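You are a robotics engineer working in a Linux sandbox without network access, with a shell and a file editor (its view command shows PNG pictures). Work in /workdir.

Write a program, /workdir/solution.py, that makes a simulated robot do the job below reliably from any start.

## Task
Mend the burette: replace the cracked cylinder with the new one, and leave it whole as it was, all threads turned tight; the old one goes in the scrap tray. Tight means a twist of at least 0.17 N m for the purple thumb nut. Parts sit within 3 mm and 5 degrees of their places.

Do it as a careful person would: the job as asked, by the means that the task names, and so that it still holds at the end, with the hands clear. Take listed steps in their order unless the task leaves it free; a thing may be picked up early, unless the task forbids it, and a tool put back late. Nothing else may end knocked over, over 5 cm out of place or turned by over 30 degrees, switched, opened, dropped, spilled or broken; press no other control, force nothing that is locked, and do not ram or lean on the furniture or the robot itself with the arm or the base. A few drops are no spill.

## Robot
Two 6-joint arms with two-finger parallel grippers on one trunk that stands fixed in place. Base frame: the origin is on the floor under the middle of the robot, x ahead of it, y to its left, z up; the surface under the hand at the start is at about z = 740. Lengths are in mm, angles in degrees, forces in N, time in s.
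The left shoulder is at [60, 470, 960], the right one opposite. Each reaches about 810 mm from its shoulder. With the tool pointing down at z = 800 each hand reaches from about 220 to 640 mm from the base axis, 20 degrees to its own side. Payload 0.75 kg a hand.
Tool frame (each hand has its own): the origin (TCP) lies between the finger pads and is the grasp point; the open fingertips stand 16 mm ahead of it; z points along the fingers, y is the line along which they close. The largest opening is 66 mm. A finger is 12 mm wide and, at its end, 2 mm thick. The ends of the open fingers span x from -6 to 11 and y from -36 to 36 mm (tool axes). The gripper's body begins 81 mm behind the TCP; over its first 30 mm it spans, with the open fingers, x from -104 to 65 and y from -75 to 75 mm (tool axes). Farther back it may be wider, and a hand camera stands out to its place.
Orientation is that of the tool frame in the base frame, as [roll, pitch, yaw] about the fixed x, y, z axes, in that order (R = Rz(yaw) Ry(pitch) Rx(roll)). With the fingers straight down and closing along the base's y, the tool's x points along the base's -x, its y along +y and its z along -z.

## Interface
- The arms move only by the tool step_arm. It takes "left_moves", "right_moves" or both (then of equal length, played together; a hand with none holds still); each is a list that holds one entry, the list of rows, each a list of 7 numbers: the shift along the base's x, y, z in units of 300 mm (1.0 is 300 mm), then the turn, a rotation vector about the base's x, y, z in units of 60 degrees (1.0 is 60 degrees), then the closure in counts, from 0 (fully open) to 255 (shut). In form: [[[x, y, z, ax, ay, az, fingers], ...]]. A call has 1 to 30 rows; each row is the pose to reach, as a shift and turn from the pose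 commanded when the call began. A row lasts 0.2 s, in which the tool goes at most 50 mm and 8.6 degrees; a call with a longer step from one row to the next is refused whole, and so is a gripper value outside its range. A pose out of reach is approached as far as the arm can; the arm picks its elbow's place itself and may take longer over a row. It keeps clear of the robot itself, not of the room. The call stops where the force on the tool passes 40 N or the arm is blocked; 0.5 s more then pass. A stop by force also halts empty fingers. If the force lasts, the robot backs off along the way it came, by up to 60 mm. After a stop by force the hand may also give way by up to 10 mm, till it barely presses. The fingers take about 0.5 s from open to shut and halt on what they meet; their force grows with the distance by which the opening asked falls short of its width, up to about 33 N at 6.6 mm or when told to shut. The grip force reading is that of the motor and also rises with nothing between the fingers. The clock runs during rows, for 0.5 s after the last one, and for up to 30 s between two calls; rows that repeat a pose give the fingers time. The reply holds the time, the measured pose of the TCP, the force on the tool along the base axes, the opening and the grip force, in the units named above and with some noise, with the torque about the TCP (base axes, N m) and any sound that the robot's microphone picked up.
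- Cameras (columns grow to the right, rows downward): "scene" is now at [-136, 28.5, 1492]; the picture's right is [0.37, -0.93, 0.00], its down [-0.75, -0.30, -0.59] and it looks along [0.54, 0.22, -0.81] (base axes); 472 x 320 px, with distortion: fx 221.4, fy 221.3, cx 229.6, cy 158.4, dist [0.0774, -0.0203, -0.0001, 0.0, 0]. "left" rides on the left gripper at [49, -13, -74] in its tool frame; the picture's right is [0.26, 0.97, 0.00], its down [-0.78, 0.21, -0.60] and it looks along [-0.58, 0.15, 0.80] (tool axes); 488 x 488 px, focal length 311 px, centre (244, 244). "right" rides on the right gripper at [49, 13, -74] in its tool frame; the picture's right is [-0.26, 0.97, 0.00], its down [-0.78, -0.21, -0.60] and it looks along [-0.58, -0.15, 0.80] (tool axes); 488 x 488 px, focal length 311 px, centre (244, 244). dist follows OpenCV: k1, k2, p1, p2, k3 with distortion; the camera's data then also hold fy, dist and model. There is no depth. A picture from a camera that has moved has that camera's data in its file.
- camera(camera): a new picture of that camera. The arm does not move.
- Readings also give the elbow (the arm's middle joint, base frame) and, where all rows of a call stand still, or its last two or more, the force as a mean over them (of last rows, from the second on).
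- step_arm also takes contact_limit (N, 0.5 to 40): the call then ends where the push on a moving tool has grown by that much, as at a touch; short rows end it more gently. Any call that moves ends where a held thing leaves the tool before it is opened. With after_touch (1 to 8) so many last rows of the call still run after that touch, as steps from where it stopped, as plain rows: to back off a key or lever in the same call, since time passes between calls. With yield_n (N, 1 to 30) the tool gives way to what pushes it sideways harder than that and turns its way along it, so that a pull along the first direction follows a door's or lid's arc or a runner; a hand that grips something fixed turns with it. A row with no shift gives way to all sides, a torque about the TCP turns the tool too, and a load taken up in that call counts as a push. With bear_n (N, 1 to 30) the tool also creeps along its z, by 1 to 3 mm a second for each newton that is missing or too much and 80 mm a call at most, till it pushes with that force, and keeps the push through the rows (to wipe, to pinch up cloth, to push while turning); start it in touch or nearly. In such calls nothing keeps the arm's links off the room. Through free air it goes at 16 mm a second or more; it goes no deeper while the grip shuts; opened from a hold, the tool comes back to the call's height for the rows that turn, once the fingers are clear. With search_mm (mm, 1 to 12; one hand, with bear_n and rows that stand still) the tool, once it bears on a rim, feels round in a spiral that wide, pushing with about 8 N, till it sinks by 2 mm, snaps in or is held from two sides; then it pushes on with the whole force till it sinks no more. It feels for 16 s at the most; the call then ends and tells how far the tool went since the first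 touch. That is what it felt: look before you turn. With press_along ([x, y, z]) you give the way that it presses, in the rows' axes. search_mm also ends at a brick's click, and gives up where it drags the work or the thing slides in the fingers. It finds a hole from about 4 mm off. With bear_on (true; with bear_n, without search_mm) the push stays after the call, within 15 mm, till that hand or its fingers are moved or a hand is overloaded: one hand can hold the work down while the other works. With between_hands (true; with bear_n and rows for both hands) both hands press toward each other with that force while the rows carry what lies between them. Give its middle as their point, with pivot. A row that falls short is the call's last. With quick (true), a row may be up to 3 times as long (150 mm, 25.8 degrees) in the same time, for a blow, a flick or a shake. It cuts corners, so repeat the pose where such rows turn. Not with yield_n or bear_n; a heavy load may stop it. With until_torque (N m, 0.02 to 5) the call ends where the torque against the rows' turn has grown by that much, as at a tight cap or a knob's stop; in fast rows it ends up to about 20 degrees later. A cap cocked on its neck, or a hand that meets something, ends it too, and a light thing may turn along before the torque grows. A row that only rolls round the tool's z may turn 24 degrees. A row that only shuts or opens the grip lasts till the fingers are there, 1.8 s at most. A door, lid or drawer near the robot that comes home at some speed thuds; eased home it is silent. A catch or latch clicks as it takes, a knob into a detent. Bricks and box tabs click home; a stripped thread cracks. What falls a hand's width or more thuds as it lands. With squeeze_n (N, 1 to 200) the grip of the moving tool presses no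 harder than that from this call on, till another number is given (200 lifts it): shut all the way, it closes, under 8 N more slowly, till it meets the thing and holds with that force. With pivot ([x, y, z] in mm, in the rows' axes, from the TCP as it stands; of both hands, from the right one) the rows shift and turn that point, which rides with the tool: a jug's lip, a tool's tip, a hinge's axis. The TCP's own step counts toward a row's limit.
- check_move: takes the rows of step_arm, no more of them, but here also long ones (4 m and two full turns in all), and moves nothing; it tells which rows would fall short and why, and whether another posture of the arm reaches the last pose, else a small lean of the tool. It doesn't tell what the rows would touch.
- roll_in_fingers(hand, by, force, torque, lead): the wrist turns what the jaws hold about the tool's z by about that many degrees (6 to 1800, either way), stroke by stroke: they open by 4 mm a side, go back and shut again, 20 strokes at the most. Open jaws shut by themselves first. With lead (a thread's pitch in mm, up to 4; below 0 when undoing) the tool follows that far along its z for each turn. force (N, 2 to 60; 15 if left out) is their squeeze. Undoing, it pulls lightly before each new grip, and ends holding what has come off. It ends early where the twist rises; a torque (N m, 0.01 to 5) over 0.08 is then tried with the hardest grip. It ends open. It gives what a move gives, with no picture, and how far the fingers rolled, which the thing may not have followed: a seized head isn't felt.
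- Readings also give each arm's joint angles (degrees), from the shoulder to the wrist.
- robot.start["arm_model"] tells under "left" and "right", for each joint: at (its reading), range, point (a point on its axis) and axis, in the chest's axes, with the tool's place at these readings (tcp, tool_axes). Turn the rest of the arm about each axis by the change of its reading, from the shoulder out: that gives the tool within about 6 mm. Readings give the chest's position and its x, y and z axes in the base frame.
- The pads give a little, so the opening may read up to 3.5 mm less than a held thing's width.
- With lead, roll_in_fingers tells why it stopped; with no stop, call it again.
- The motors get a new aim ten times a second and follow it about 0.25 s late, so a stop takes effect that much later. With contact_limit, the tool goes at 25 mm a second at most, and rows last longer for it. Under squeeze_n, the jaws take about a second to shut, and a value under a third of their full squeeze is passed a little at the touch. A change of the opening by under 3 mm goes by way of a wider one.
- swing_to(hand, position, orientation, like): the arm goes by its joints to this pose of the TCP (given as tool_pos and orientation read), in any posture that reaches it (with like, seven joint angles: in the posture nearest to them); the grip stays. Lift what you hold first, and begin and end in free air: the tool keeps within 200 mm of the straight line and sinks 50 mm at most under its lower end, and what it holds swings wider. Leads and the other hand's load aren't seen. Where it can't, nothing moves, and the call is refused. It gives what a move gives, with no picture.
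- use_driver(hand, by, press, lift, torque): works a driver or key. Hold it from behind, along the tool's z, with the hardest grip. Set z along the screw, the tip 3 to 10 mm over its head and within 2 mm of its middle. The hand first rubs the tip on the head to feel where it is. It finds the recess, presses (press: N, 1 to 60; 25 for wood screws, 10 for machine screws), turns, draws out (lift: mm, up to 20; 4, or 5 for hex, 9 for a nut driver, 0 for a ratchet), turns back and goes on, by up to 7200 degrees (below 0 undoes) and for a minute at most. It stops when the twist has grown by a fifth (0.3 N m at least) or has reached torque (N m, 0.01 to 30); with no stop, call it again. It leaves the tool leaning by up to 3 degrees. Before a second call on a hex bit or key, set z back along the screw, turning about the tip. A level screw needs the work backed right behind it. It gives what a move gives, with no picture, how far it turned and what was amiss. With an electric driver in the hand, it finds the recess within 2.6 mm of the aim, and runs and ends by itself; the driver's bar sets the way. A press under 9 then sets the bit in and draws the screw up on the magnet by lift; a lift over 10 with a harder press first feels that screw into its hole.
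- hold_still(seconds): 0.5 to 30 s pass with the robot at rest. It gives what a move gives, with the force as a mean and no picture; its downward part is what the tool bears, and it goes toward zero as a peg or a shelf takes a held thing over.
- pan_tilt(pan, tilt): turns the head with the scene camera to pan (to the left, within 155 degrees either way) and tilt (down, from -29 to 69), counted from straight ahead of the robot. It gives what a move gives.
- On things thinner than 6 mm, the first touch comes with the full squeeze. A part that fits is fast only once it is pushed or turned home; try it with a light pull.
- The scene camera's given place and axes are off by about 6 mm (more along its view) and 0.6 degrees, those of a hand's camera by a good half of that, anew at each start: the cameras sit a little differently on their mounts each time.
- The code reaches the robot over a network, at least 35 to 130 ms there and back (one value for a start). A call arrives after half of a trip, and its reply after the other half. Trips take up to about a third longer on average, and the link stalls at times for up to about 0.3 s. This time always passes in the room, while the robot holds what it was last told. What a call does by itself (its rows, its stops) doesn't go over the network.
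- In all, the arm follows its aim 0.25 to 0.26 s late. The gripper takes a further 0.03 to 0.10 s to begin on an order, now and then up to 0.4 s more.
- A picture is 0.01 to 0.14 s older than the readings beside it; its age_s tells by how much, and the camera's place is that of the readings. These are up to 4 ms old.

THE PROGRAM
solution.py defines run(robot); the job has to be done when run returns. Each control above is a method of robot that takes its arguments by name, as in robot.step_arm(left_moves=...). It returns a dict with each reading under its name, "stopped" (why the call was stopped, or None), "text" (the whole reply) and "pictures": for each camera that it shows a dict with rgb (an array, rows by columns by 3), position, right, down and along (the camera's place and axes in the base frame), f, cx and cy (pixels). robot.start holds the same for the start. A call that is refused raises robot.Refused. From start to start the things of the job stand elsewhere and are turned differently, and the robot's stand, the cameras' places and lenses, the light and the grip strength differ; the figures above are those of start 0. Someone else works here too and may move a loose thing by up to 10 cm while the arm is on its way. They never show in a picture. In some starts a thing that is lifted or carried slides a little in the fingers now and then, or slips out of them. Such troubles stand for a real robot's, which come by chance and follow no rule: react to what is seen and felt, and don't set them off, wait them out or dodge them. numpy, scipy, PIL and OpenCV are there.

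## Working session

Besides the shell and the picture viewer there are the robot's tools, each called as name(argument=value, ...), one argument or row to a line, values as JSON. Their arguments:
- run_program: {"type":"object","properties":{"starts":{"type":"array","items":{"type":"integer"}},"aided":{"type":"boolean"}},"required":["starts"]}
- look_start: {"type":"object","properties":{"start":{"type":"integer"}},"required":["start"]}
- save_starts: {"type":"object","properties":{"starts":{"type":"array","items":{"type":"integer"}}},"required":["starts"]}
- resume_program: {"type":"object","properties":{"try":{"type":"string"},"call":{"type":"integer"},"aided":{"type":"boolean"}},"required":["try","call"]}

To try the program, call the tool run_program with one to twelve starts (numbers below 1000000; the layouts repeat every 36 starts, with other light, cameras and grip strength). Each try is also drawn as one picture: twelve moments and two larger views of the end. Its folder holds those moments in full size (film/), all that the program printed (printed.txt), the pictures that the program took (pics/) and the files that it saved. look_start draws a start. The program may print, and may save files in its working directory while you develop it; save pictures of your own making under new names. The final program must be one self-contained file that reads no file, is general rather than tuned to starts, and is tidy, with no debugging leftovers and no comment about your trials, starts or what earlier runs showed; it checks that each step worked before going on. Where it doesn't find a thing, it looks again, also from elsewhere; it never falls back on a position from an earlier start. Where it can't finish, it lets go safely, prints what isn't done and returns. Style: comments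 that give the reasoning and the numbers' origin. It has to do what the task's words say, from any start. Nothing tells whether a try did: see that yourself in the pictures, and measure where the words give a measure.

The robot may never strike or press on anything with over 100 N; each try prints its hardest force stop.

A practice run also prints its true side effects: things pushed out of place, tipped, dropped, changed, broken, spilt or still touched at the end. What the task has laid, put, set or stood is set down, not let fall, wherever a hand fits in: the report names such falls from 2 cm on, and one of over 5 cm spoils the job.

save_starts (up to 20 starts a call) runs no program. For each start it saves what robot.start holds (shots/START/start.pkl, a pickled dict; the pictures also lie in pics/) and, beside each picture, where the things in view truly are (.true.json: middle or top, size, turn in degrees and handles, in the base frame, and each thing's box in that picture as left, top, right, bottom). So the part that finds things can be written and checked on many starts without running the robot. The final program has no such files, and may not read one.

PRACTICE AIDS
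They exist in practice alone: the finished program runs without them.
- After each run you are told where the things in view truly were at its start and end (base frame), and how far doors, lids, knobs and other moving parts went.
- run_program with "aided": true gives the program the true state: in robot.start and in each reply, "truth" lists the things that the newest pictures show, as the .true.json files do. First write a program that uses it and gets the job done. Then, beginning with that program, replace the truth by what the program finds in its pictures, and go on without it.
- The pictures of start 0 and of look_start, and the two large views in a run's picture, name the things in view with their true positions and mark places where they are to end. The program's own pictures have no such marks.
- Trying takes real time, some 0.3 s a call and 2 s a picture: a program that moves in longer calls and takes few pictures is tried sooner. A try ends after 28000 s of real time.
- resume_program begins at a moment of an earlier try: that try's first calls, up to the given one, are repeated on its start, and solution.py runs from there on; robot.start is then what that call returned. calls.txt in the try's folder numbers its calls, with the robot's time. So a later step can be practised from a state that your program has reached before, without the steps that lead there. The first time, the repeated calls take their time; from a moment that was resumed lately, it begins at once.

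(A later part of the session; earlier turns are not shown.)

```bash
cd /workdir/dev; wc -l src/*; cat mk.sh final.sh mkd.sh ev.sh lg.sh ed.py; ls /workdir /workdir/runs 2>/dev/null | tail -30
```

```text
   83 src/10_geom.py
  135 src/20_shapes.py
  246 src/30_view.py
  346 src/40_arm.py
  292 src/50_bench.py
  516 src/60_job.py
 1618 total
#!/bin/sh
cd /workdir; { cat dev/src/*.py; [ -n "$1" ] && echo "REPLAY = ('$1', $2)"; cat dev/hook.py; } > solution.py
#!/bin/sh
cd /workdir; cat dev/src/*.py | grep -v '#D$' | python3 -c "
import sys,re
s=sys.stdin.read()
s=re.sub(r'\n{3,}(?=    )','\n\n',s); s=re.sub(r'\n+(?=# -{20,}\n# [A-Z])','\n\n\n',s)
print(s,end='')" > solution.py
#!/bin/sh
# mkd.sh seed chance-expr [run call]
cd /workdir; dev/mk.sh $3 $4; { echo "SEED = $1"; echo "CHANCE = lambda name, seat: $2"; cat dev/drop.py; } >> solution.py
#!/bin/bash
# ev.sh run [pattern]
cd /workdir; for d in $(ls -dv runs/$1*); do echo "== ${d#runs/} $(tail -1 $d/dbg.txt)"; grep "${2:-REPLY\|TROUBLE\|CRASH}" $d/dbg.txt | sed -E 's/np.float64//g; s/array//g; s/  +/ /g; s/\(the readings.*//; s/\.0\b//g' | cut -c1-${3:-170} | uniq -f2; done
#!/bin/bash
# lg.sh run from to [exclude]
awk -v a=$2 -v b=$3 '$1>=a && $1<=b' /workdir/runs/$1/dbg.txt | grep -v "${4:-locate}" | sed -E 's/np.float64//g; s/array//g; s/  +/ /g; s/\[ /[/g; s/ \]/]/g; s/\(the readings.*//; s/\.0\b//g; s/ sd \[.*//; s/(follow.* err \[[^]]*\]) \[[^]]*\]/\1/; s/(\.[0-9])[0-9]( |\])/\1\2/g' | cut -c1-${5:-190}
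def sub(f,*pairs):
    import glob
    f=glob.glob(f'/workdir/dev/src/{f}*')[0]; s=open(f).read()
    for a,b in zip(pairs[::2],pairs[1::2]):
        if isinstance(a,tuple):
            i=s.index(a[0]); j=s.index(a[1],i+1) if a[1] else len(s); s=s[:i]+b+s[j:]
        else:
            assert s.count(a)==1,(s.count(a),a); s=s.replace(a,b)
    open(f,'w').write(s)
031_start5005
031_start5006
031_start5007
031_start5008
031_start5009
031_start5010
032_start4010
032_start5005
032_start5011
032_start5012
032_start5013
032_start5014
032_start5015
032_start5016
032_start5017
032_start5018
032_start5019
032_start5020
033_start10
033_start12
033_start14
033_start18
033_start2
033_start20
033_start23
033_start27
033_start33
033_start5
033_start7
033_start8
```

```bash
cd /workdir/dev; cat src/10_geom.py src/20_shapes.py
```

```text
import contextlib
import copy
import itertools

import cv2
import numpy as np
from numpy.linalg import inv, norm
from scipy.spatial.transform import Rotation


class Trouble(Exception):
    """A step did not work; the text says what was seen or felt."""


# ---------------------------------------------------------------------------------------------
# Poses: 4 x 4 matrices, in mm and degrees
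# ---------------------------------------------------------------------------------------------

def pose(position=(0, 0, 0), rotation=np.eye(3)):
    result = np.eye(4)
    result[:3, :3], result[:3, 3] = rotation, position
    return result


def shift(x=0, y=0, z=0):
    return pose((x, y, z))


def turn(axis, degrees):
    """A turn about "x", "y" or "z"."""
    i, j = {"x": (1, 2), "y": (2, 0), "z": (0, 1)}[axis]
    result = np.eye(4)
    result[i, i] = result[j, j] = np.cos(np.radians(degrees))
    result[j, i] = np.sin(np.radians(degrees))
    result[i, j] = -result[j, i]
    return result


def from_six(six):
    """The pose of a shift and a rotation vector."""
    return pose(six[:3], Rotation.from_rotvec(six[3:], degrees=True).as_matrix())


def to_six(frame):
    return np.r_[frame[:3, 3], Rotation.from_matrix(frame[:3, :3]).as_rotvec(degrees=True)]


def apply(frame, points):
    return np.asarray(points) @ frame[:3, :3].T + frame[:3, 3]


def between(start, end, part):
    return start @ from_six(part * to_six(inv(start) @ end))


def unit(vectors):
    return vectors / (norm(vectors, axis=-1, keepdims=True) + 1e-12)


def bearing(vector):
    return np.degrees(np.arctan2(vector[1], vector[0]))


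def wrap(degrees):
    return (degrees + 180) % 360 - 180


def tilt(frame):
    """The angle of a frame's z axis from straight up."""
    return np.degrees(np.arccos(np.clip(frame[2, 2], -1, 1)))


def is_tipping(frame):
    """Whether a round part in this pose is neither on an end nor on its side."""
    return 5 < tilt(frame) % 90 < 85


def grid(*ranges):
    return np.stack(np.meshgrid(*ranges, indexing="ij"), -1).reshape(-1, len(ranges)).astype(float)


DOWN = turn("y", 180)  # fingers down, the hand camera on the robot's side of them


# ---------------------------------------------------------------------------------------------
# Shapes of the parts, measured in close pictures from several sides
# ---------------------------------------------------------------------------------------------

# Colours as View gives them (brightness, magenta, warmth; the bare table is 1, 0, 0), for a
# solid's sides and for what faces up.
BARE = (1.0, 0.03, 0.0)
SLATE = ((0.6, 0.22, -0.04), (1.1, 0.45, -0.06))
BLACK = ((0.41, 0.13, -0.02), (0.54, 0.2, 0.02))
GRAPHITE = ((0.52, 0.2, 0.0), (0.6, 0.23, 0.0))
STEEL = ((0.66, 0.27, 0.0), (1.2, 0.42, 0.1))
WHITE = ((1.15, 0.35, 0.08), (1.5, 0.48, 0.1))
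PURPLE = ((0.56, 0.7, -0.02), (1.03, 1.1, 0.0))
LEVER = ((0.7, 0.85, 0.0),) * 2
SHADE = ((0.3, 0.2, 0.0),) * 2
GLASS = ((1.22, 0.25, 0.04), (1.4, 0.35, 0.06))
BORE = (GLASS[0], GLASS[0])
ORANGE = ((0.82, 0.4, 0.75),) * 2
RED = ((0.9, 1.5, 1.1),) * 2

TABLE = 740.0         # the table top in the base frame; the heights below count from it
DECK = 28.0           # where the cylinder's foot sits on the burette
SEAT = 88.0           # the underside of the valve head
STUD_Y = 44.0         # the studs stand this far to either side of the piston
NUT_SEAT = 103.0      # the top of the valve head
THREAD = 6.0          # a nut comes free this much higher, at 1 mm a turn
STUD_TOP = 114.5
PISTON_TOP = 53.5
TRAY_FLOOR = 4.0
NUT_RADIUS, NUT_HEIGHT = 12.5, 15.0
TUBE_RADIUS, TUBE_HEIGHT = 15.0, 60.0


class Solid:
    """A convex body between two level polygons. Without colours it only hides other bodies."""

    def __init__(self, lower, upper, low, high, colours, smooth=False):
        count = len(lower)
        lower, upper = np.c_[lower, np.full(count, low, float)], np.c_[upper, np.full(count, high, float)]
        this = np.arange(count)
        after = (this + 1) % count
        self.colours, self.corners = colours, np.vstack([lower, upper])
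        self.middle = self.corners.mean(0)
        self.size = norm(self.corners - self.middle, axis=1).max()
        # Faces: the sides, then the bottom, then the top.
        normals = unit(np.vstack([np.cross(lower[after] - lower, upper - lower), (0, 0, 1), (0, 0, 1)]))
        on_face = np.vstack([lower, lower[0], upper[0]])
        self.normals = normals * np.sign(((on_face - self.middle) * normals).sum(1))[:, None]
        self.offsets = (self.normals * on_face).sum(1)
        self.edge_from = np.vstack([lower, upper, lower])
        self.edge_to = np.vstack([lower[after], upper[after], upper])
        self.edge_faces = np.c_[np.tile(this, 3), np.r_[[count] * count, [count + 1] * count, (this - 1) % count]]
        self.edge_sharp = np.r_[[True] * (2 * count), [not smooth] * count]

    def hit(self, origin, rays):
        """Which of the rays enter the body, how far along, and the normals of the faces there."""
        toward = self.middle - origin
        near = np.flatnonzero((rays @ toward) ** 2 > (toward @ toward - self.size ** 2) * (rays ** 2 @ (1, 1, 1)))
        slope = self.normals @ rays[near].T + 1e-12
        reach = (self.offsets - self.normals @ origin)[:, None] / slope
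        entries = np.where(slope < 0, reach, -np.inf)
        entry, leave = entries.max(0), np.where(slope > 0, reach, np.inf).min(0)
        meets = (0 < entry) & (entry < leave)
        return near[meets], entry[meets], self.normals[entries[:, meets].argmax(0)]

    def distance(self, points):
        """How far points lie outside the body; a little short of it beyond the corners."""
        return (points @ self.normals.T - self.offsets).max(-1)


def prism(outline, low, high, colours):
    return Solid(outline, outline, low, high, colours)


def block(half_x, half_y, low, high, colours, x=0, y=0):
    return prism(np.array([(1, 1), (-1, 1), (-1, -1), (1, -1)]) * (half_x, half_y) + (x, y), low, high, colours)


def rod(radius, low, high, colours, y=0, x=0, top_radius=None):
    angles = np.linspace(0, 2 * np.pi, 32 if radius > 8 else 16, endpoint=False)
    ring = np.c_[np.cos(angles), np.sin(angles)]
    return Solid(ring * radius + (x, y), ring * (top_radius or radius) + (x, y), low, high, colours, smooth=True)


def corners(shape):
    return np.vstack([solid.corners for solid in shape])


def surface(solid):
    """Points on a solid's edges and underside, close enough that no stud gets between them."""
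    rim = np.linspace(solid.edge_from, solid.edge_to, 8 if len(solid.corners) < 20 else 3)[:-1].reshape(-1, 3)
    return np.vstack([rim, rim[rim[:, 2] == rim[:, 2].min()] * (0.4, 0.8, 0)])


def moved(shape, y, z):
    result = copy.deepcopy(shape)
    for solid in result:
        solid.offsets = solid.offsets + solid.normals @ (0, y, z)
        for points in (solid.middle, solid.corners, solid.edge_from, solid.edge_to):
            points += (0, y, z)
    return result


def distance(points, bodies):
    """How far points lie from the nearest of some (shape, pose) pairs."""
    nearest = np.full(np.shape(points)[:-1], np.inf)
    for shape, frame in bodies:
        local = apply(inv(frame), points)
        for solid in shape:
            nearest = np.minimum(nearest, solid.distance(local))
    return nearest


# Each shape has its origin in the middle of its underside; the studs lie along y.
BASE_SHAPE = [block(55.9, 63, 20.7, 26.9, SLATE), block(54.7, 61.8, 5, 20.7, WHITE), block(11.8, 82, 0, 2.9, WHITE),
              rod(10.3, 26.9, 38, BLACK), rod(10.7, 38, 51, WHITE), rod(10.7, 51, PISTON_TOP, WHITE, top_radius=8.2)]
for stud_y in (-STUD_Y, STUD_Y):
    BASE_SHAPE += [rod(6.4, 26.9, SEAT - 1, STEEL, stud_y), rod(3, SEAT - 1, NUT_SEAT, None, stud_y),
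                   rod(3.1, NUT_SEAT, STUD_TOP, (WHITE[1],) * 2, stud_y)]
HEAD_OUTLINE = np.array([(18, 50.6), (12.6, 56), (-12.6, 56), (-18, 50.6)])
HEAD_SHAPE = [prism(np.vstack([HEAD_OUTLINE, -HEAD_OUTLINE]), 0, NUT_SEAT - SEAT, GRAPHITE), rod(9.1, 15, 19.4, (GRAPHITE[1], STEEL[1])),
              block(11.5, 3.2, 19.4, 26.2, LEVER), block(21, 5, 2, 13, None), *(rod(3.5, 14, 15.01, SHADE, y) for y in (-STUD_Y, STUD_Y))]
NUT_SHAPE = [rod(NUT_RADIUS, 4.1, NUT_HEIGHT, PURPLE), rod(7, 0, 4.1, PURPLE), rod(3.1, -0.01, NUT_HEIGHT + 0.01, SHADE)]
TUBE_SHAPE = [rod(TUBE_RADIUS, 0, TUBE_HEIGHT, GLASS), rod(11, -0.01, TUBE_HEIGHT + 0.01, BORE)]
CRACKED_SHAPE = [*TUBE_SHAPE, rod(TUBE_RADIUS + 0.1, 3, 13, ORANGE)]
# The ink on a cylinder, as from and to (degrees from its front), height and thickness: ticks, then numerals.
SCALE = [*((-20 if tick % 2 else -31, -6, 13.7 + 6.6 * tick, 1) for tick in range(7)), (0, 10, 26.9, 4), (0, 22, 40.1, 4), (0, 22, 53.3, 4)]
WHOLE_SHAPE = BASE_SHAPE + moved(HEAD_SHAPE, 0, SEAT) + moved(NUT_SHAPE, STUD_Y, NUT_SEAT) + moved(NUT_SHAPE, -STUD_Y, NUT_SEAT)
TRAY_SHAPE = [block(52, 47, 0, TRAY_FLOOR, RED), *(block(1.5, 40, 0, 28, RED, x=x) for x in (-53.5, 53.5)),
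              *(block(45, 1.5, 0, 28, RED, y=y) for y in (-48.5, 48.5)),
              *(rod(10, 0, 28, RED, y, x) for x, y in grid((-45, 45), (-40, 40)))]
# The leaflet leans back from its foot, which is its origin; the robot's own platform stands in the base frame.
LEAFLET_SHAPE = [Solid(*(np.array([(185, 215), (x, 215), (x, -215), (185, -215)]) for x in (0, 125)), 0, 265, None)]
PLATFORM = ([block(192, 600, 0, 832, None)], np.eye(4))
```

```bash
cd /workdir/dev; cat src/30_view.py
```

```text
# ---------------------------------------------------------------------------------------------
# Seeing
# ---------------------------------------------------------------------------------------------

def likeness(seen, expected):
    """How alike colours are, from 0 to 1. Brightness counts little: the hands cast shadows."""
    seen, expected = (np.concatenate([np.log(colour[..., :1] + 0.01), colour[..., 1:] / (colour[..., :1] + 0.01)], -1)
                      for colour in (np.asarray(seen), np.asarray(expected)))
    return np.exp(-0.5 * (((seen - expected) / ((0.4, 0.055, 0.1) + (0, 0.2, 0.25) * abs(expected))) ** 2).sum(-1))


class View:
    """A picture with the best guess of its camera's pose, and its colours relative to the table."""

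    def __init__(self, picture, camera=None):
        if camera is None:
            axes = np.column_stack([picture["right"], picture["down"], picture["along"]])
            camera = pose(picture["position"], Rotation.from_matrix(axes).as_matrix())
        self.camera, self.focal = camera, picture["f"]
        self.centre = np.array([picture["cx"], picture["cy"]]) - 0.5
        self.bend = picture["dist"][:2] if "dist" in picture else (0, 0)
        rgb = cv2.GaussianBlur(np.asarray(picture["rgb"], np.float32), (0, 0), 0.8) + 1
        # The table is the only large green thing, so it takes out brightness and colour cast.
        green = (rgb[..., 0] * rgb[..., 2] < 0.84 * rgb[..., 1] ** 2) & (rgb[..., 1] > 60)
        rgb /= np.median(rgb[green], 0) if green.sum() > 500 else np.array([118, 140, 124])
        red, green, blue = np.moveaxis(rgb, 2, 0)
        self.colour = np.dstack([rgb.mean(2), 2.5 * ((red + blue) / 2 - green), red - blue])
        self.open = np.zeros(red.shape, np.float32)  # 1 where neither frame nor finger is in the way
        self.open[4:-4, 4:-4] = 1
        self.rgb = picture["rgb"]  #D

    def project(self, points, camera=None):
        local = apply(inv(self.camera if camera is None else camera), points)
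        flat = local[..., :2] / np.maximum(local[..., 2:], 1)
        square = np.minimum((flat ** 2).sum(-1, keepdims=True), 3)
        return flat * (1 + self.bend[0] * square + self.bend[1] * square ** 2) * self.focal + self.centre

    def rays(self, pixels):
        flat = bent = (np.asarray(pixels) - self.centre) / self.focal
        for _ in range(4):
            square = (flat ** 2).sum(-1, keepdims=True)
            flat = bent / (1 + self.bend[0] * square + self.bend[1] * square ** 2)
        return np.c_[flat, np.ones(len(flat))] @ self.camera[:3, :3].T

    def on_level(self, pixels, height):
        rays, origin = self.rays(pixels), self.camera[:3, 3]
        return origin + rays * ((height - origin[2]) / np.minimum(rays[:, 2:], -1e-3))

    @staticmethod
    def sample(image, pixels):
        """Values between the pixels, 0 outside; OpenCV wants the places as a table under 32768 long."""
        flat = np.clip(pixels, -99, 9999).reshape(-1, 2).astype(np.float32)
        table = np.pad(flat, ((0, 1024 - len(flat) % 1024), (0, 0))).reshape(-1, 1024, 2)
        values = cv2.remap(image, table, None, cv2.INTER_LINEAR)
        return values.reshape(table.size // 2, -1)[:len(flat)].reshape(pixels.shape[:-1] + image.shape[2:])

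    def sees(self, pixels):
        return self.sample(self.open, pixels) > 0.99

    def trace(self, bodies, rays):
        """What each ray meets first among (shape, pose) pairs: how far off, and its colour."""
        nearest, colour = np.full(len(rays), np.inf), np.tile(BARE, (len(rays), 1))
        for shape, frame in bodies:
            origin, local = apply(inv(frame), self.camera[:3, 3]), rays @ frame[:3, :3]
            for solid in shape:
                hits, reach, normals = solid.hit(origin, local)
                first = reach < nearest[hits]
                nearest[hits[first]] = reach[first]
                colour[hits[first]] = np.array(solid.colours)[(normals[first] @ frame[2, :3] > 0.75) * 1] if solid.colours else np.nan
        return nearest, colour

    def expect(self, bodies):
        """Note for each pixel how near the known bodies are there, and how well they or the table explain it."""
        rows, columns = self.open.shape
        depth, colour = self.trace(bodies, self.rays(grid(np.arange(1.5, rows, 4), np.arange(1.5, columns, 4))[:, ::-1]))
        coarse = np.c_[np.minimum(depth, 9999), colour].reshape(len(np.arange(1.5, rows, 4)), -1, 4).astype(np.float32)
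        fine = cv2.resize(coarse, (columns, rows), interpolation=cv2.INTER_NEAREST)
        explained = np.nan_to_num(likeness(self.colour, fine[..., 1:]), nan=0.5)
        self.known = np.dstack([self.open, fine[..., 0], explained]).astype(np.float32)

    def match(self, shape, frame, shifts=((0, 0, 0),)):
        """For each shift of a body: how much better it explains its pixels than what is known, and its share in sight.

        Its colour must also end at its outline, or any large patch of that colour would do.
        """
        pixels = self.project(apply(frame, corners(shape)))
        step = np.ptp(pixels, axis=0).max() / 14
        ranges = [np.arange(low - 2.5 * step, high + 3 * step, step) for low, high in zip(pixels.min(0), pixels.max(0))]
        rays = self.rays(grid(*ranges))
        depth, colour = self.trace([(shape, frame)], rays)
        inside = np.isfinite(depth + colour[:, 0])
        if inside.sum() < 10:
            return np.zeros(len(shifts)), np.zeros(len(shifts))
        around = cv2.dilate(inside.reshape(len(ranges[0]), -1).astype(np.uint8), np.ones((5, 5))).ravel() > np.isfinite(depth)
        depth[~inside], colour[~inside] = depth[inside].mean(), np.median(colour[inside], 0)
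        points = (self.camera[:3, 3] + rays * depth[:, None])[inside | around] + np.array(shifts)[:, None]
        colour, inside = colour[inside | around], inside[inside | around]
        pixels = self.project(points)
        free, known_depth, explained = np.moveaxis(self.sample(self.known, pixels), 2, 0)
        seen = (free > 0.99) & (apply(inv(self.camera), points)[..., 2] < known_depth + 5)
        gain = (likeness(self.sample(self.colour, pixels), colour) - explained) * seen
        share = seen[:, inside].mean(1)
        spill = np.maximum(gain[:, ~inside], 0).sum(1) / (seen[:, ~inside].sum(1) + 1)
        return gain[:, inside].mean(1) / np.maximum(share, 0.6) - spill, share

    def search(self, shape, rests, spots):
        """The likeliest few poses of a body that lies in one of the rests (poses over the origin) on one of the spots."""
        found = []
        colours = np.array([colour for solid in shape if solid.colours for colour in solid.colours])
        for rest in rests:
            pixels = self.project(spots + apply(rest, shape[0].middle))
            free, _, explained = self.sample(self.known, pixels).T
            likely = spots[(free > 0.99) & (likeness(self.sample(self.colour, pixels)[:, None], colours).max(1) > explained + 0.1)]
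            # A body looks much the same within a fifth of the camera's height, so one drawing serves such a patch.
            patches = np.round(likely * 5 / (self.camera[2, 3] - TABLE)) @ (1, 1e3, 1e6)
            for patch in (likely[patches == number] for number in np.unique(patches)):
                scores = self.match(shape, pose(patch.mean(0)) @ rest, patch - patch.mean(0))[0]
                found.append((scores.max(), pose(patch[scores.argmax()]) @ rest))
        found.sort(key=lambda entry: -entry[0])
        note("search", getattr(self, "number", ""), [(round(float(score), 2), frame[:3, 3]) for score, frame in found[:3]])  #D
        return [frame for score, frame in found[:6] if score > 0.15]

    def outline(self, bodies, others=(), spacing=3.0):
        """Points on the bodies' visible edges, the way across each edge, and the colour step there."""
        origin, points, tangents = self.camera[:3, 3], [], []
        for shape, frame in bodies:
            for solid in (solid for solid in shape if solid.colours):
                facing = (solid.normals @ apply(inv(frame), origin) > solid.offsets)[solid.edge_faces].sum(1)
                shown = (facing == 1) | ((facing == 2) & solid.edge_sharp)
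                start, end = apply(frame, solid.edge_from[shown]), apply(frame, solid.edge_to[shown])
                length = np.minimum(norm(self.project(end) - self.project(start), axis=1), 600)
                run = np.r_[0, np.cumsum(length)]
                at = np.arange(spacing / 2, run[-1], spacing)
                edge = np.searchsorted(run, at) - 1
                points.append(start[edge] + (end - start)[edge] * ((at - run[edge]) / length[edge])[:, None])
                tangents.append(unit(end - start)[edge])
        points, tangents = np.vstack(points), np.vstack(tangents)
        pixels = self.project(points)
        across = unit(self.project(points + 0.1 * tangents) - pixels)[:, ::-1] * (-1, 1)
        # An edge is of use where both sides roughly keep their colour for 3 px, about twice the blur.
        everything = [*bodies, *others]
        sides = [self.trace(everything, self.rays(pixels + across * k))[1] for k in (-3, -0.6, 0.6, 3)]
        step = sides[2] - sides[1]
        change = np.maximum(norm(sides[1] - sides[0], axis=1), norm(sides[3] - sides[2], axis=1))
        keep = (self.trace(everything, points - origin)[0] > 0.997) & (norm(step, axis=1) > np.maximum(0.12, 3.5 * change))
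        return points[keep], across[keep], step[keep]

    def edges(self, pixels, across, step, reach):
        """Where a colour step like the expected one lies within reach (px), and a weight for each."""
        places = np.arange(-reach - 1.5, reach + 1.51, 0.5)
        line = pixels[:, None] + across[:, None] * places[:, None]
        along = across[:, None, ::-1] * (-1, 1)
        profile = sum(self.sample(self.colour, line + along * k) for k in (-1.5, 0, 1.5)) / 3
        rise, places = ((profile[:, 4:] - profile[:, :-4]) * unit(step)[:, None]).sum(2), places[2:-2]
        before, here, after = rise[:, :-2], rise[:, 1:-1], rise[:, 2:]
        # Over 2 px a blurred edge rises by a third of its step; more than that is no better.
        full = norm(step, axis=1) / 3
        worth = np.minimum(here, full[:, None]) * (here >= before) * (here > after) * self.sees(line[:, 3:-3])
        best = np.arange(len(pixels)), (worth * np.exp(-0.5 * (places[1:-1] / reach) ** 2)).argmax(1)
        peak = 0.25 * (before[best] - after[best]) / np.minimum(before[best] - 2 * here[best] + after[best], -1e-6)
        weight = (worth[best] > np.maximum(0.35 * full, 0.025)) * np.minimum(here[best] / 0.12, 1)
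        return pixels + across * (places[1:-1][best[1]] + np.clip(peak, -0.5, 0.5))[:, None], weight

    def best_shift(self, pixels, across, step, reach):
        """The shift in the picture (px) at which the edges agree best, and how well they do."""
        stride = max(1.5, reach / 16)
        blurred = cv2.GaussianBlur(self.colour, (0, 0), 0.6 * stride)
        some = slice(None, None, len(pixels) // 150 + 1)
        shifts = grid(*[np.arange(-16, 17) * stride] * 2)
        shifts = shifts[norm(shifts, axis=1) <= reach]
        places, half = pixels[some] + shifts[:, None], across[some] * (stride + 0.5)
        rise = self.sample(blurred, places + half) - self.sample(blurred, places - half)
        agreement = 2 * (rise * step[some]).sum(2) / ((rise ** 2).sum(2) / 0.7 + 0.7 * (step[some] ** 2).sum(1))
        seen = self.sees(places + half) & self.sees(places - half)
        score = ((np.maximum(agreement, 0) ** 2 - 0.1) * seen).mean(1) * (1 - 0.2 * (shifts ** 2).sum(1) / reach ** 2)
        return shifts[score.argmax()], score.max()

    def fit(self, bodies, anchor, spread, others=(), reach=12):
        """Move the bodies as one until their edges lie on the picture's.

        The move is a shift and turn in the anchor's frame, expected within the covariance
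        `spread`. Gives that move, its covariance, and the share and number of the edge points in
        sight that were then found within a pixel or half a millimetre.
        """
        def moving(six):
            return anchor @ from_six(six) @ inv(anchor)

        def outline(six):
            points, across, step = self.outline([(shape, moving(six) @ frame) for shape, frame in bodies], others)
            return apply(inv(moving(six)), points), across, step

        def settle(six, points, across, found, weight, tolerance):
            def misses(six):
                return ((self.project(apply(moving(six), points)) - found) * across).sum(1)
            for _ in range(4):
                miss = misses(six)
                slopes = np.column_stack([misses(six + 0.01 * axis) - miss for axis in np.eye(6)]) / 0.01
                weighted = slopes.T * weight / (1 + (miss / tolerance) ** 2)
                covariance = inv(weighted @ slopes + inv(spread))
                six = six - covariance @ (weighted @ miss + inv(spread) @ six)
            return six, covariance, misses(six)

        six = np.zeros(6)
        points, across, step = outline(six)
        if len(points) < 12:
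            return six, spread, 0, 0
        pixels = self.project(points)
        found = pixels + self.best_shift(pixels, across, step, reach)[0]
        six = settle(six, points, across, found, self.sees(found), np.inf)[0]
        for reaches in ((8, 6), (5, 3), (2, 1.5))[int(reach <= 20):]:
            points, across, step = outline(six)
            if len(points) < 12:
                return six, spread, 0, 0
            for near in reaches:
                found, weight = self.edges(self.project(apply(moving(six), points)), across, step, near)
                six, covariance, miss = settle(six, points, across, found, weight, near / 3)
        points = apply(moving(six), points)
        good = (weight > 0) & (abs(miss) < np.maximum(1, 0.5 * self.focal / norm(points - self.camera[:3, 3], axis=1)))
        self.drawn = getattr(self, "drawn", []) + [(self.project(points), good)]  #D
        return six, covariance, good.sum() / max(1, self.sees(self.project(points)).sum()), good.sum()


    def scale_bearing(self, foot, others):
        """The bearing of the scale on a cylinder that stands at this pose, or None if it is out of sight."""
        angle, height = grid(range(360), np.arange(9, 58, 0.5)).T
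        outward = np.c_[np.cos(np.radians(angle)), np.sin(np.radians(angle)), 0 * angle]
        points = apply(foot, TUBE_RADIUS * outward + height[:, None] * (0, 0, 1))
        rays, pixels = points - self.camera[:3, 3], self.project(points)
        seen = ((unit(rays[:, :2]) * outward[:, :2]).sum(1) < -0.3) & self.sees(pixels) & (self.trace(others, rays)[0] > 1)
        ink = sum((first <= wrap(angle)) * (wrap(angle) <= last) * (abs(height - level) <= thick / 2) / thick ** 0.5
                  for first, last, level, thick in SCALE)

        def streaks(values):
            """The unrolled wall less its local mean up and down: what shows through the glass is mostly upright."""
            wall = cv2.GaussianBlur(values.reshape(360, -1).astype(float), (5, 1), 1)
            return wall - cv2.blur(wall, (13, 1))

        seen, ink = seen.reshape(360, -1), streaks(ink)
        dark = np.clip(-streaks(self.sample(self.colour, pixels)[:, 0]), -0.1, 0.1) * seen
        inked = abs(ink).sum(1, keepdims=True) > 0
        scores = [(wall * ink).sum() / norm(ink) / np.hypot(norm(wall * inked), 0.5)
                  for wall in (np.roll(dark, -degrees, 0) for degrees in range(360))]
        self.scale = (np.argmax(scores), max(scores), dark)  #D
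        note("ink", *self.scale[:2])  #D
        return np.argmax(scores) if max(scores) > 0.33 else None
```

```bash
cd /workdir/dev; cat src/40_arm.py
```

```text
# ---------------------------------------------------------------------------------------------
# The arms
# ---------------------------------------------------------------------------------------------

# Upper arm, forearm and wrist-to-TCP lengths, and the upper arm's crank, from the arm model.
LINKS = np.array([305.85, 300.0, 199.7])
CRANK = 11.23
LOWEST, HIGHEST = (-173, -102, CRANK + 7, -173, -103, -173), (173, 69, 175, 173, 124, 173)
# A joint stays put till its aim is this many degrees away (half the gap between slow sweeps up
# and down): its friction over its stiffness.
SLACK = np.array([0.15, 1.1, 0.44, 0.13, 0.2, 0.25])
# How far the true arm may differ from its readings: shift and turn of the whole arm, the joints'
# zeros, the give of shoulder and elbow under gravity, and the links' lengths.
ERROR_SPREAD = np.r_[15, 15, 6, 0.4, 0.4, 3, 2, 2, 2, 4, 4, 3, 0.6, 0.6, 2, 2, 2]
# With the elbow straighter than this, the joints' friction reads as a force near the 40 N stop.
LEAST_BEND = 26.0
OPEN = 66.0
FINGERTIP = 16.0
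# A finger's outline as the hand camera sees it, in the tool frame with y counted from the pad:
# far inner edge, tip, near outer edge, then its foot. Triangulated from pictures at three openings.
FINGER = np.array([(-28.2, 7.2, -55), (-2.2, 0, 16), (7.64, 0, 16), (7.64, 2.03, 16),
                   (17.3, 23.2, -32.5), (17.3, 60, -32.5), (-28.2, 60, -55)])


def finger(gap, side):
    return (FINGER + (0, gap / 2, 0)) * (1, side, 1)


class Arm:
    """One arm, moved in true coordinates.

    The readings are off by millimetres and degrees, so a Kalman filter learns their errors from
    every look at the burette. Friction is overcome by aiming each joint past its goal by its slack.
    """

    def __init__(self, robot, readings, side):
        self.robot, self.readings, self.side = robot, readings, side
        self.mirror = -1 if side == "left" else 1
        self.shoulder = np.array([60.0, -470.0 * self.mirror, 960.0])
        self.home = shift(290, -400 * self.mirror, 1040) @ DOWN  # out of the other arm's way and the scene camera's
        self.forget_errors()
        self.mount = inv(self.read_pose()) @ View(robot.start["pictures"][side]).camera
        self.bias, self.slack = np.zeros(6), SLACK.copy()
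        self.asked_gap = OPEN
        self.forget_aim()

    # -- kinematics

    def forward(self, joints, links=LINKS):
        waist, shoulder, elbow, twist, wrist, roll = joints
        return (pose(self.shoulder) @ turn("z", self.mirror * waist) @ turn("y", shoulder + CRANK) @ shift(z=links[0])
                @ turn("y", elbow - CRANK) @ shift(z=links[1]) @ turn("z", self.mirror * twist) @ turn("y", wrist)
                @ turn("z", self.mirror * roll) @ shift(z=links[2]))

    def backward(self, tool, links=LINKS):
        """Joint angles for a pose, elbow up; the arm is left straight where it can't reach."""
        upper, fore, hand = links
        wrist = apply(tool, (0, 0, -hand)) - self.shoulder
        bend = np.arccos(np.clip((wrist @ wrist - upper ** 2 - fore ** 2) / (2 * upper * fore), -1, 1))
        slant = np.arctan2(norm(wrist[:2]), wrist[2]) - np.arctan2(fore * np.sin(bend), upper + fore * np.cos(bend))
        slant, bend = np.degrees([slant, bend])
        rest = inv(turn("z", bearing(wrist)) @ turn("y", slant + bend)) @ tool
        return np.array([self.mirror * bearing(wrist), slant - CRANK, bend + CRANK, self.mirror * bearing(rest[:, 2]),
                         tilt(rest), self.mirror * bearing(rest[2] * (-1, 1, 0, 0))])

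    @staticmethod
    def leverage(joints):
        """How level upper arm, forearm and hand lie: their weights' pull goes with it."""
        return np.sin(np.radians([joints[1] + CRANK, joints[1] + joints[2], joints[1] + joints[2] + joints[4]]))

    def sag(self, joints):
        """How far the joints hang below their aims; fitted to readings all over the workspace."""
        upper, fore, hand = self.leverage(joints)
        return self.bias + (0, 1.2 * upper + 0.25 * (fore + hand), 0.5 * fore, 0, 0.4 * hand, 0)

    def joint_errors(self, joints, errors):
        upper, fore, _ = self.leverage(joints)
        return errors[6:12] + (0, errors[12] * upper, errors[13] * fore, 0, 0, 0)

    @staticmethod
    def stand(errors):
        """The error of the whole arm's place, with its turn about the middle of the workspace."""
        middle = shift(450, 0, 800)
        return middle @ from_six(errors[:6]) @ inv(middle)

    def true_pose(self, joints, errors):
        return self.stand(errors) @ self.forward(joints + self.joint_errors(joints, errors), LINKS + errors[14:17])

    def overreach(self, tool):
        """By how many mm the wrist would lie too far from the shoulder; below 0 where the pose is in reach."""
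        upper, fore, hand = LINKS + self.errors[14:17]
        bend = LEAST_BEND + self.errors[8] + self.errors[13]
        return (norm(apply(tool, (0, 0, -hand)) - apply(self.stand(self.errors), self.shoulder))
                - (upper + fore) * np.cos(np.radians(bend / 2)))

    def within_reach(self, tool, pivot=(0, 0, 10)):
        """The pose, leant outward about a point of the tool frame as little as it takes to reach it."""
        point = apply(tool, pivot)
        for _ in range(8):
            excess = self.overreach(tool)
            if excess < 0.05:
                break
            lever = apply(tool, (0, 0, -LINKS[2])) - point
            lean = unit(np.cross(lever, self.shoulder - point)) * min(np.degrees(excess / norm(lever)), 15)
            tool = pose(point) @ from_six(np.r_[0, 0, 0, lean]) @ pose(-point) @ tool
        return tool

    def solve(self, tool):
        """The readings at which the tool truly has this pose, or the nearest one in reach."""
        true = joints = self.backward(inv(self.stand(self.errors)) @ self.within_reach(tool), LINKS + self.errors[14:17])
        for _ in range(2):
            joints = true - self.joint_errors(joints, self.errors)
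        return joints

    def facing(self, point):
        """An upright frame at the point with its x away from the shoulder: there the wrist needs no roll."""
        return pose(point) @ turn("z", bearing(point - self.shoulder))

    def surface(self, gap):
        """Points on the fingers, and on the gripper's body and the camera, both made 6 mm larger than they are."""
        along, across, outward, side = grid(np.linspace(0, 1, 13), np.linspace(0, 1, 4), (0, 0.5, 1), (-1, 1)).T
        fingers = np.c_[-4 - 34 * along + (13 + 52 * along) * across, side * (gap / 2 + (2.5 + 40 * along) * outward),
                        FINGERTIP - 97 * along]
        body = grid(np.linspace(-110, 71, 13), np.linspace(-81, 81, 12), [-75])
        camera = grid(np.linspace(-36, 36, 7), np.linspace(-29, 29, 6), (-30, -10, 10))
        return np.vstack([fingers, body, apply(self.mount, camera)])

    # -- readings

    def call(self, control, **arguments):
        try:
            reply = getattr(self.robot, control)(**arguments)
        except self.robot.Refused as refusal:
            self.forget_aim()
            raise Trouble(f"{control} was refused: {refusal}") from refusal
        self.readings.update(reply)
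        return reply

    def read_pose(self):
        angles = self.readings[self.side + "_orientation"]
        return pose(self.readings[self.side + "_tool_pos"], Rotation.from_euler("xyz", angles, degrees=True).as_matrix())

    @property
    def joints(self):
        """From the pose, which is read more finely than the angles, unless the elbow is too straight for that."""
        read = np.delete(self.readings[self.side + "_joint angles"], 2)
        return self.backward(self.read_pose()) if read[2] > CRANK + 6 and read[4] > 5 else read

    @property
    def tool(self):
        return self.true_pose(self.joints, self.errors)

    @property
    def gap(self):
        return self.readings[self.side + "_finger_gap"]

    # -- the hand camera

    def look(self):
        view = View(self.call("camera", camera=self.side)["pictures"][self.side], self.tool @ self.mount)
        for side in (-1, 1):
            outline = view.project(finger(self.gap, side), self.mount).astype(np.int32)
            cv2.fillPoly(view.open, [outline], 0)
            cv2.polylines(view.open, [outline], True, 0, 11)
        keep_view(self, view)  #D
        return view

    def calibrate_camera(self):
        """Find how the camera sits on the hand from the fingers' edges at two openings."""
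        shots = []
        for gap in (20, OPEN):
            self.grip(gap)
            view = View(self.call("camera", camera=self.side)["pictures"][self.side], self.mount)
            points, across = [], []
            for side, (first, count) in itertools.product((-1, 1), ((0, 50), (1, 16), (3, 40))):
                start, end = finger(self.gap, side)[first:first + 2]
                points.append(start + np.linspace(0.12, 0.88, count)[:, None] * (end - start))
                across.append(np.tile(unit(view.project(end) - view.project(start))[::-1] * (side, -side), (count, 1)))
            shots.append((view, np.vstack(points), np.vstack(across)))
        firmness = np.diag(1 / np.array([3, 3, 3, 0.35, 0.35, 0.35]) ** 2) * 0.3
        six = np.zeros(6)
        for reach in (30, 20, 12, 6, 3, 2):
            found = [view.edges(view.project(points, self.mount @ from_six(six)), across,
                                np.tile((0.65, 0, 0), (len(points), 1)), reach) for view, points, across in shots]
            weight = np.concatenate([weight for _, weight in found])

            def misses(six):
                return np.concatenate([((view.project(points, self.mount @ from_six(six)) - pixels) * across).sum(1)
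                                       for (view, points, across), (pixels, _) in zip(shots, found)])
            for _ in range(5):
                miss = misses(six)
                slopes = np.column_stack([misses(six + 0.01 * axis) - miss for axis in np.eye(6)]) / 0.01
                weighted = slopes.T * weight / (1 + (4 * miss / reach) ** 2)
                six -= inv(weighted @ slopes + firmness) @ (weighted @ miss + firmness @ six)
        share = ((abs(miss) < 0.8) & (weight > 0)).mean()
        note("mount", self.side, six, share, (self.mount @ from_six(six))[:3, 3])  #D
        if share > 0.55:
            self.mount = self.mount @ from_six(six)
        return share > 0.55

    def forget_errors(self):
        self.errors, self.doubt = np.zeros(len(ERROR_SPREAD)), np.diag(ERROR_SPREAD ** 2)

    def locate(self, view, bodies, others=()):
        """Correct the arm's errors by where the fixed bodies show in the view. Tells whether they did."""
        joints, tool = self.joints, self.tool
        slopes = np.column_stack([to_six(inv(tool) @ self.true_pose(joints, self.errors + 0.01 * axis))
                                  for axis in np.eye(len(self.errors))]) / 0.01
        spread = slopes @ self.doubt @ slopes.T + np.diag(np.array([0.1, 0.1, 0.1, 0.05, 0.05, 0.05]) ** 2)
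        reach = np.clip(22 * np.sqrt(np.trace(spread[3:, 3:])), 12, 110)
        # Points along one edge err alike, so the picture counts a fifth against what is known.
        six, covariance, share, count = view.fit(bodies, tool, spread / 5, others, reach)
        note("locate", self.side, "pic", view.number, six, "share %.2f" % share, count, "sd", np.sqrt(np.diag(covariance)))  #D
        if share < 0.6 or count < (40 if reach < 15 else 60):
            return False
        gain = self.doubt @ slopes.T @ inv(spread)
        self.doubt -= gain @ (spread - 5 * covariance) @ gain.T
        seen = tool @ inv(from_six(six))
        self.errors += gain @ to_six(inv(tool) @ seen)
        if norm(six[3:]) > 1:  # too large a step to be linear
            self.errors += gain @ to_six(inv(self.tool) @ seen)
        view.camera = seen @ self.mount
        view.located = (joints, seen, covariance)  #D
        return True

    # -- moving

    def forget_aim(self):
        """The rows count from the pose last commanded, which isn't told: guess it from the readings."""
        self.aim = self.forward(self.joints - self.sag(self.joints))
        self.lag_doubt = np.diag(np.r_[3, 3, 6, 0.4, 0.4, 0.4, 0.1 + 0.2 * SLACK, 0.03 + 0.15 * SLACK] ** 2)

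    def aim_for(self, joints, ways=0):
        """The aim that brings the joints to these angles, going these ways (+1, -1, or 0 for at rest)."""
        return joints - self.sag(joints) + self.slack * ways

    def split(self, start, end):
        """Poses from some joint angles to others, a row apart: 50 mm and 8.6 degrees at most, or 24 for a mere roll."""
        widest = 23.7 if abs(end - start)[:5].max() < 1e-5 else 8.5
        for count in itertools.count(int(abs(end - start)[5] / 23.7) + 1):
            poses = [self.forward(joints) for joints in np.linspace(start, end, count + 1)]
            steps = (to_six(inv(one) @ other) for one, other in zip(poses, poses[1:]))
            if all(norm(step[:3]) < 40 and norm(step[3:]) < widest for step in steps):
                return poses[1:]

    def send(self, steps, **options):
        """Command (joint aims, opening) steps, split into rows that are short enough. Gives why it stopped, if it did."""
        poses, closures, last = [], [], self.backward(self.aim)
        for aim, self.asked_gap in steps:
            aim = np.clip(aim, LOWEST, HIGHEST)
            rows = self.split(last, aim)
            poses += rows
            closures += [float(np.clip(255 * (1 - self.asked_gap / 65.5), 0, 255))] * len(rows)
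            last = aim
        for first in range(0, len(poses), 30):
            rows = [[*((end[:3, 3] - self.aim[:3, 3]) / 300).tolist(), *(to_six(end @ inv(self.aim))[3:] / 60).tolist(), closure]
                    for end, closure in zip(poses[first:first + 30], closures[first:first + 30])]
            reply = self.call("step_arm", **{self.side + "_moves": [rows]}, **options)
            self.aim = poses[first + len(rows) - 1]
            if reply["stopped"]:
                self.forget_aim()
                return reply["stopped"]
        return None

    def grip(self, gap):
        """Ask for this opening; the fingers press with 5 N for each mm that they can't close."""
        return self.send([(self.backward(self.aim), gap)] * 2)

    def follow(self, path, free=True, before=()):
        """Lead the joints along a path; free tells that nothing hinders them, so their lag can be learnt."""
        start = self.joints
        ways = np.clip(np.diff([start, *path], axis=0) * len(path) / 0.06, -1, 1) ** 3
        # First take up the slack, and at the end let it go again: a joint left under strain creeps.
        goals = [np.r_[start[:5], path[0][5]] if before else start, *path, path[-1], path[-1]]
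        ways = [ways[0], *ways, ways[-1], 0]
        stopped = self.send([*before, *((self.aim_for(goal, way), before[-1][1] if before else self.asked_gap)
                                        for goal, way in zip(goals, ways))])
        travel = abs(self.joints - start)
        # What the error model leaves out grows with the way gone: about 0.3 mm in 10 degrees.
        self.doubt[:6, :6] += np.diag(np.array([0.1, 0.1, 0.1, 0.02, 0.02, 0.02]) ** 2) * (0.5 + travel[:5].max() + travel[5] / 100)
        if free and not stopped:
            self.learn_lag(self.joints - path[-1], ways[-2], travel[:5].max())
        note("follow", self.side, self.tool[:3, 3], "err", self.tool[:3, 3] - self.true_pose(path[-1], self.errors)[:3, 3], self.joints - path[-1], "F", self.readings[self.side + "_wrist_force"], "gap", self.gap, stopped or "")  #D
        if stopped:
            raise Trouble(f"the {self.side} arm was stopped: {stopped}")

    def learn_lag(self, miss, ways, travel):
        """A miss comes from a wrong idea of the aim, of a joint's sag or of its slack: a Kalman filter splits it."""
        def shifted(six):
            return pose(six[:3]) @ self.aim @ from_six(np.r_[0, 0, 0, six[3:]])

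        slopes = np.column_stack([self.backward(shifted(0.01 * axis)) - self.backward(self.aim) for axis in np.eye(6)]) / 0.01
        mix = np.c_[slopes, np.eye(6), -np.diag(ways)]
        # Each call lands about 0.35 mm and 0.13 degrees off by chance; a joint not led anywhere tells little.
        chance = slopes * np.repeat([0.35 ** 2, 0.13 ** 2], 3) @ slopes.T + np.diag((0.06 + self.slack * (1 - abs(ways))) ** 2)
        self.lag_doubt += np.diag(np.r_[np.zeros(6), 0.002 * SLACK, 0.0002 * SLACK]) * (0.5 + travel)
        gain = self.lag_doubt @ mix.T @ inv(mix @ self.lag_doubt @ mix.T + chance)
        self.lag_doubt -= gain @ mix @ self.lag_doubt
        change = gain @ miss
        self.aim, self.bias = shifted(change[:6]), self.bias + change[6:12]
        self.slack = np.clip(self.slack + change[12:], 0.3 * SLACK, 1.7 * SLACK)

    def line(self, start, end, speed=25):
        """Joint angles along the straight way between two true poses, at speed mm a row (5 rows a second)."""
        step = to_six(inv(start) @ end)
        rows = int(max(norm(step[:3]) / speed, norm(step[3:]) / 6)) + 1
        return [self.solve(between(start, end, (k + 1) / rows)) for k in range(rows)]

    def move(self, goal, speed=25, free=True):
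        self.follow(self.line(self.tool, goal, speed), free)

    def settle(self, goal, within=0.7):
        """Move, and correct till the readings are that near the goal."""
        goal = self.within_reach(goal)
        for moves in range(6):
            miss = to_six(inv(self.tool) @ goal)
            if norm(miss[:3] * (1, 1, 0.6)) < within and norm(miss[3:]) < within:
                break
            if moves >= 3 and norm(miss[:3]) > 12:  # more than friction leaves even at full stretch
                raise Trouble(f"something is in the {self.side} hand's way")
            self.move(goal)

    def straining(self, lift):
        """The aim at which the tool strains upward by that many mm, or downward.

        The shoulder does it alone: the friction of a nearly straight elbow would read as a large force.
        """
        aim = self.aim_for(self.joints)
        aim[1] -= np.degrees(lift / norm((self.tool[:3, 3] - self.shoulder)[:2])) + np.sign(lift) * self.slack[1]
        return aim

    def stroke(self, roll, gap, lift):
        """Grip, strain up or down, and roll the wrist to this angle."""
        strained = self.straining(lift)
        self.send([(self.backward(self.aim), gap), (strained, gap), (np.r_[strained[:5], roll], gap)])

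    def release(self, gap):
        """Stop straining, or the hand would jump, and open to this gap."""
        rest = self.aim_for(self.joints)
        self.send([(rest, self.asked_gap), *[(rest, gap)] * 3])

    def wind_back(self, roll, gap, goal):
        """Stop straining, open, roll the wrist to this angle, and come to the goal's place and lean."""
        rest = self.aim_for(self.joints)
        self.follow([np.r_[self.solve(goal)[:5], roll]], before=[(rest, self.asked_gap), (rest, gap), (np.r_[rest[:5], roll], gap)])
```

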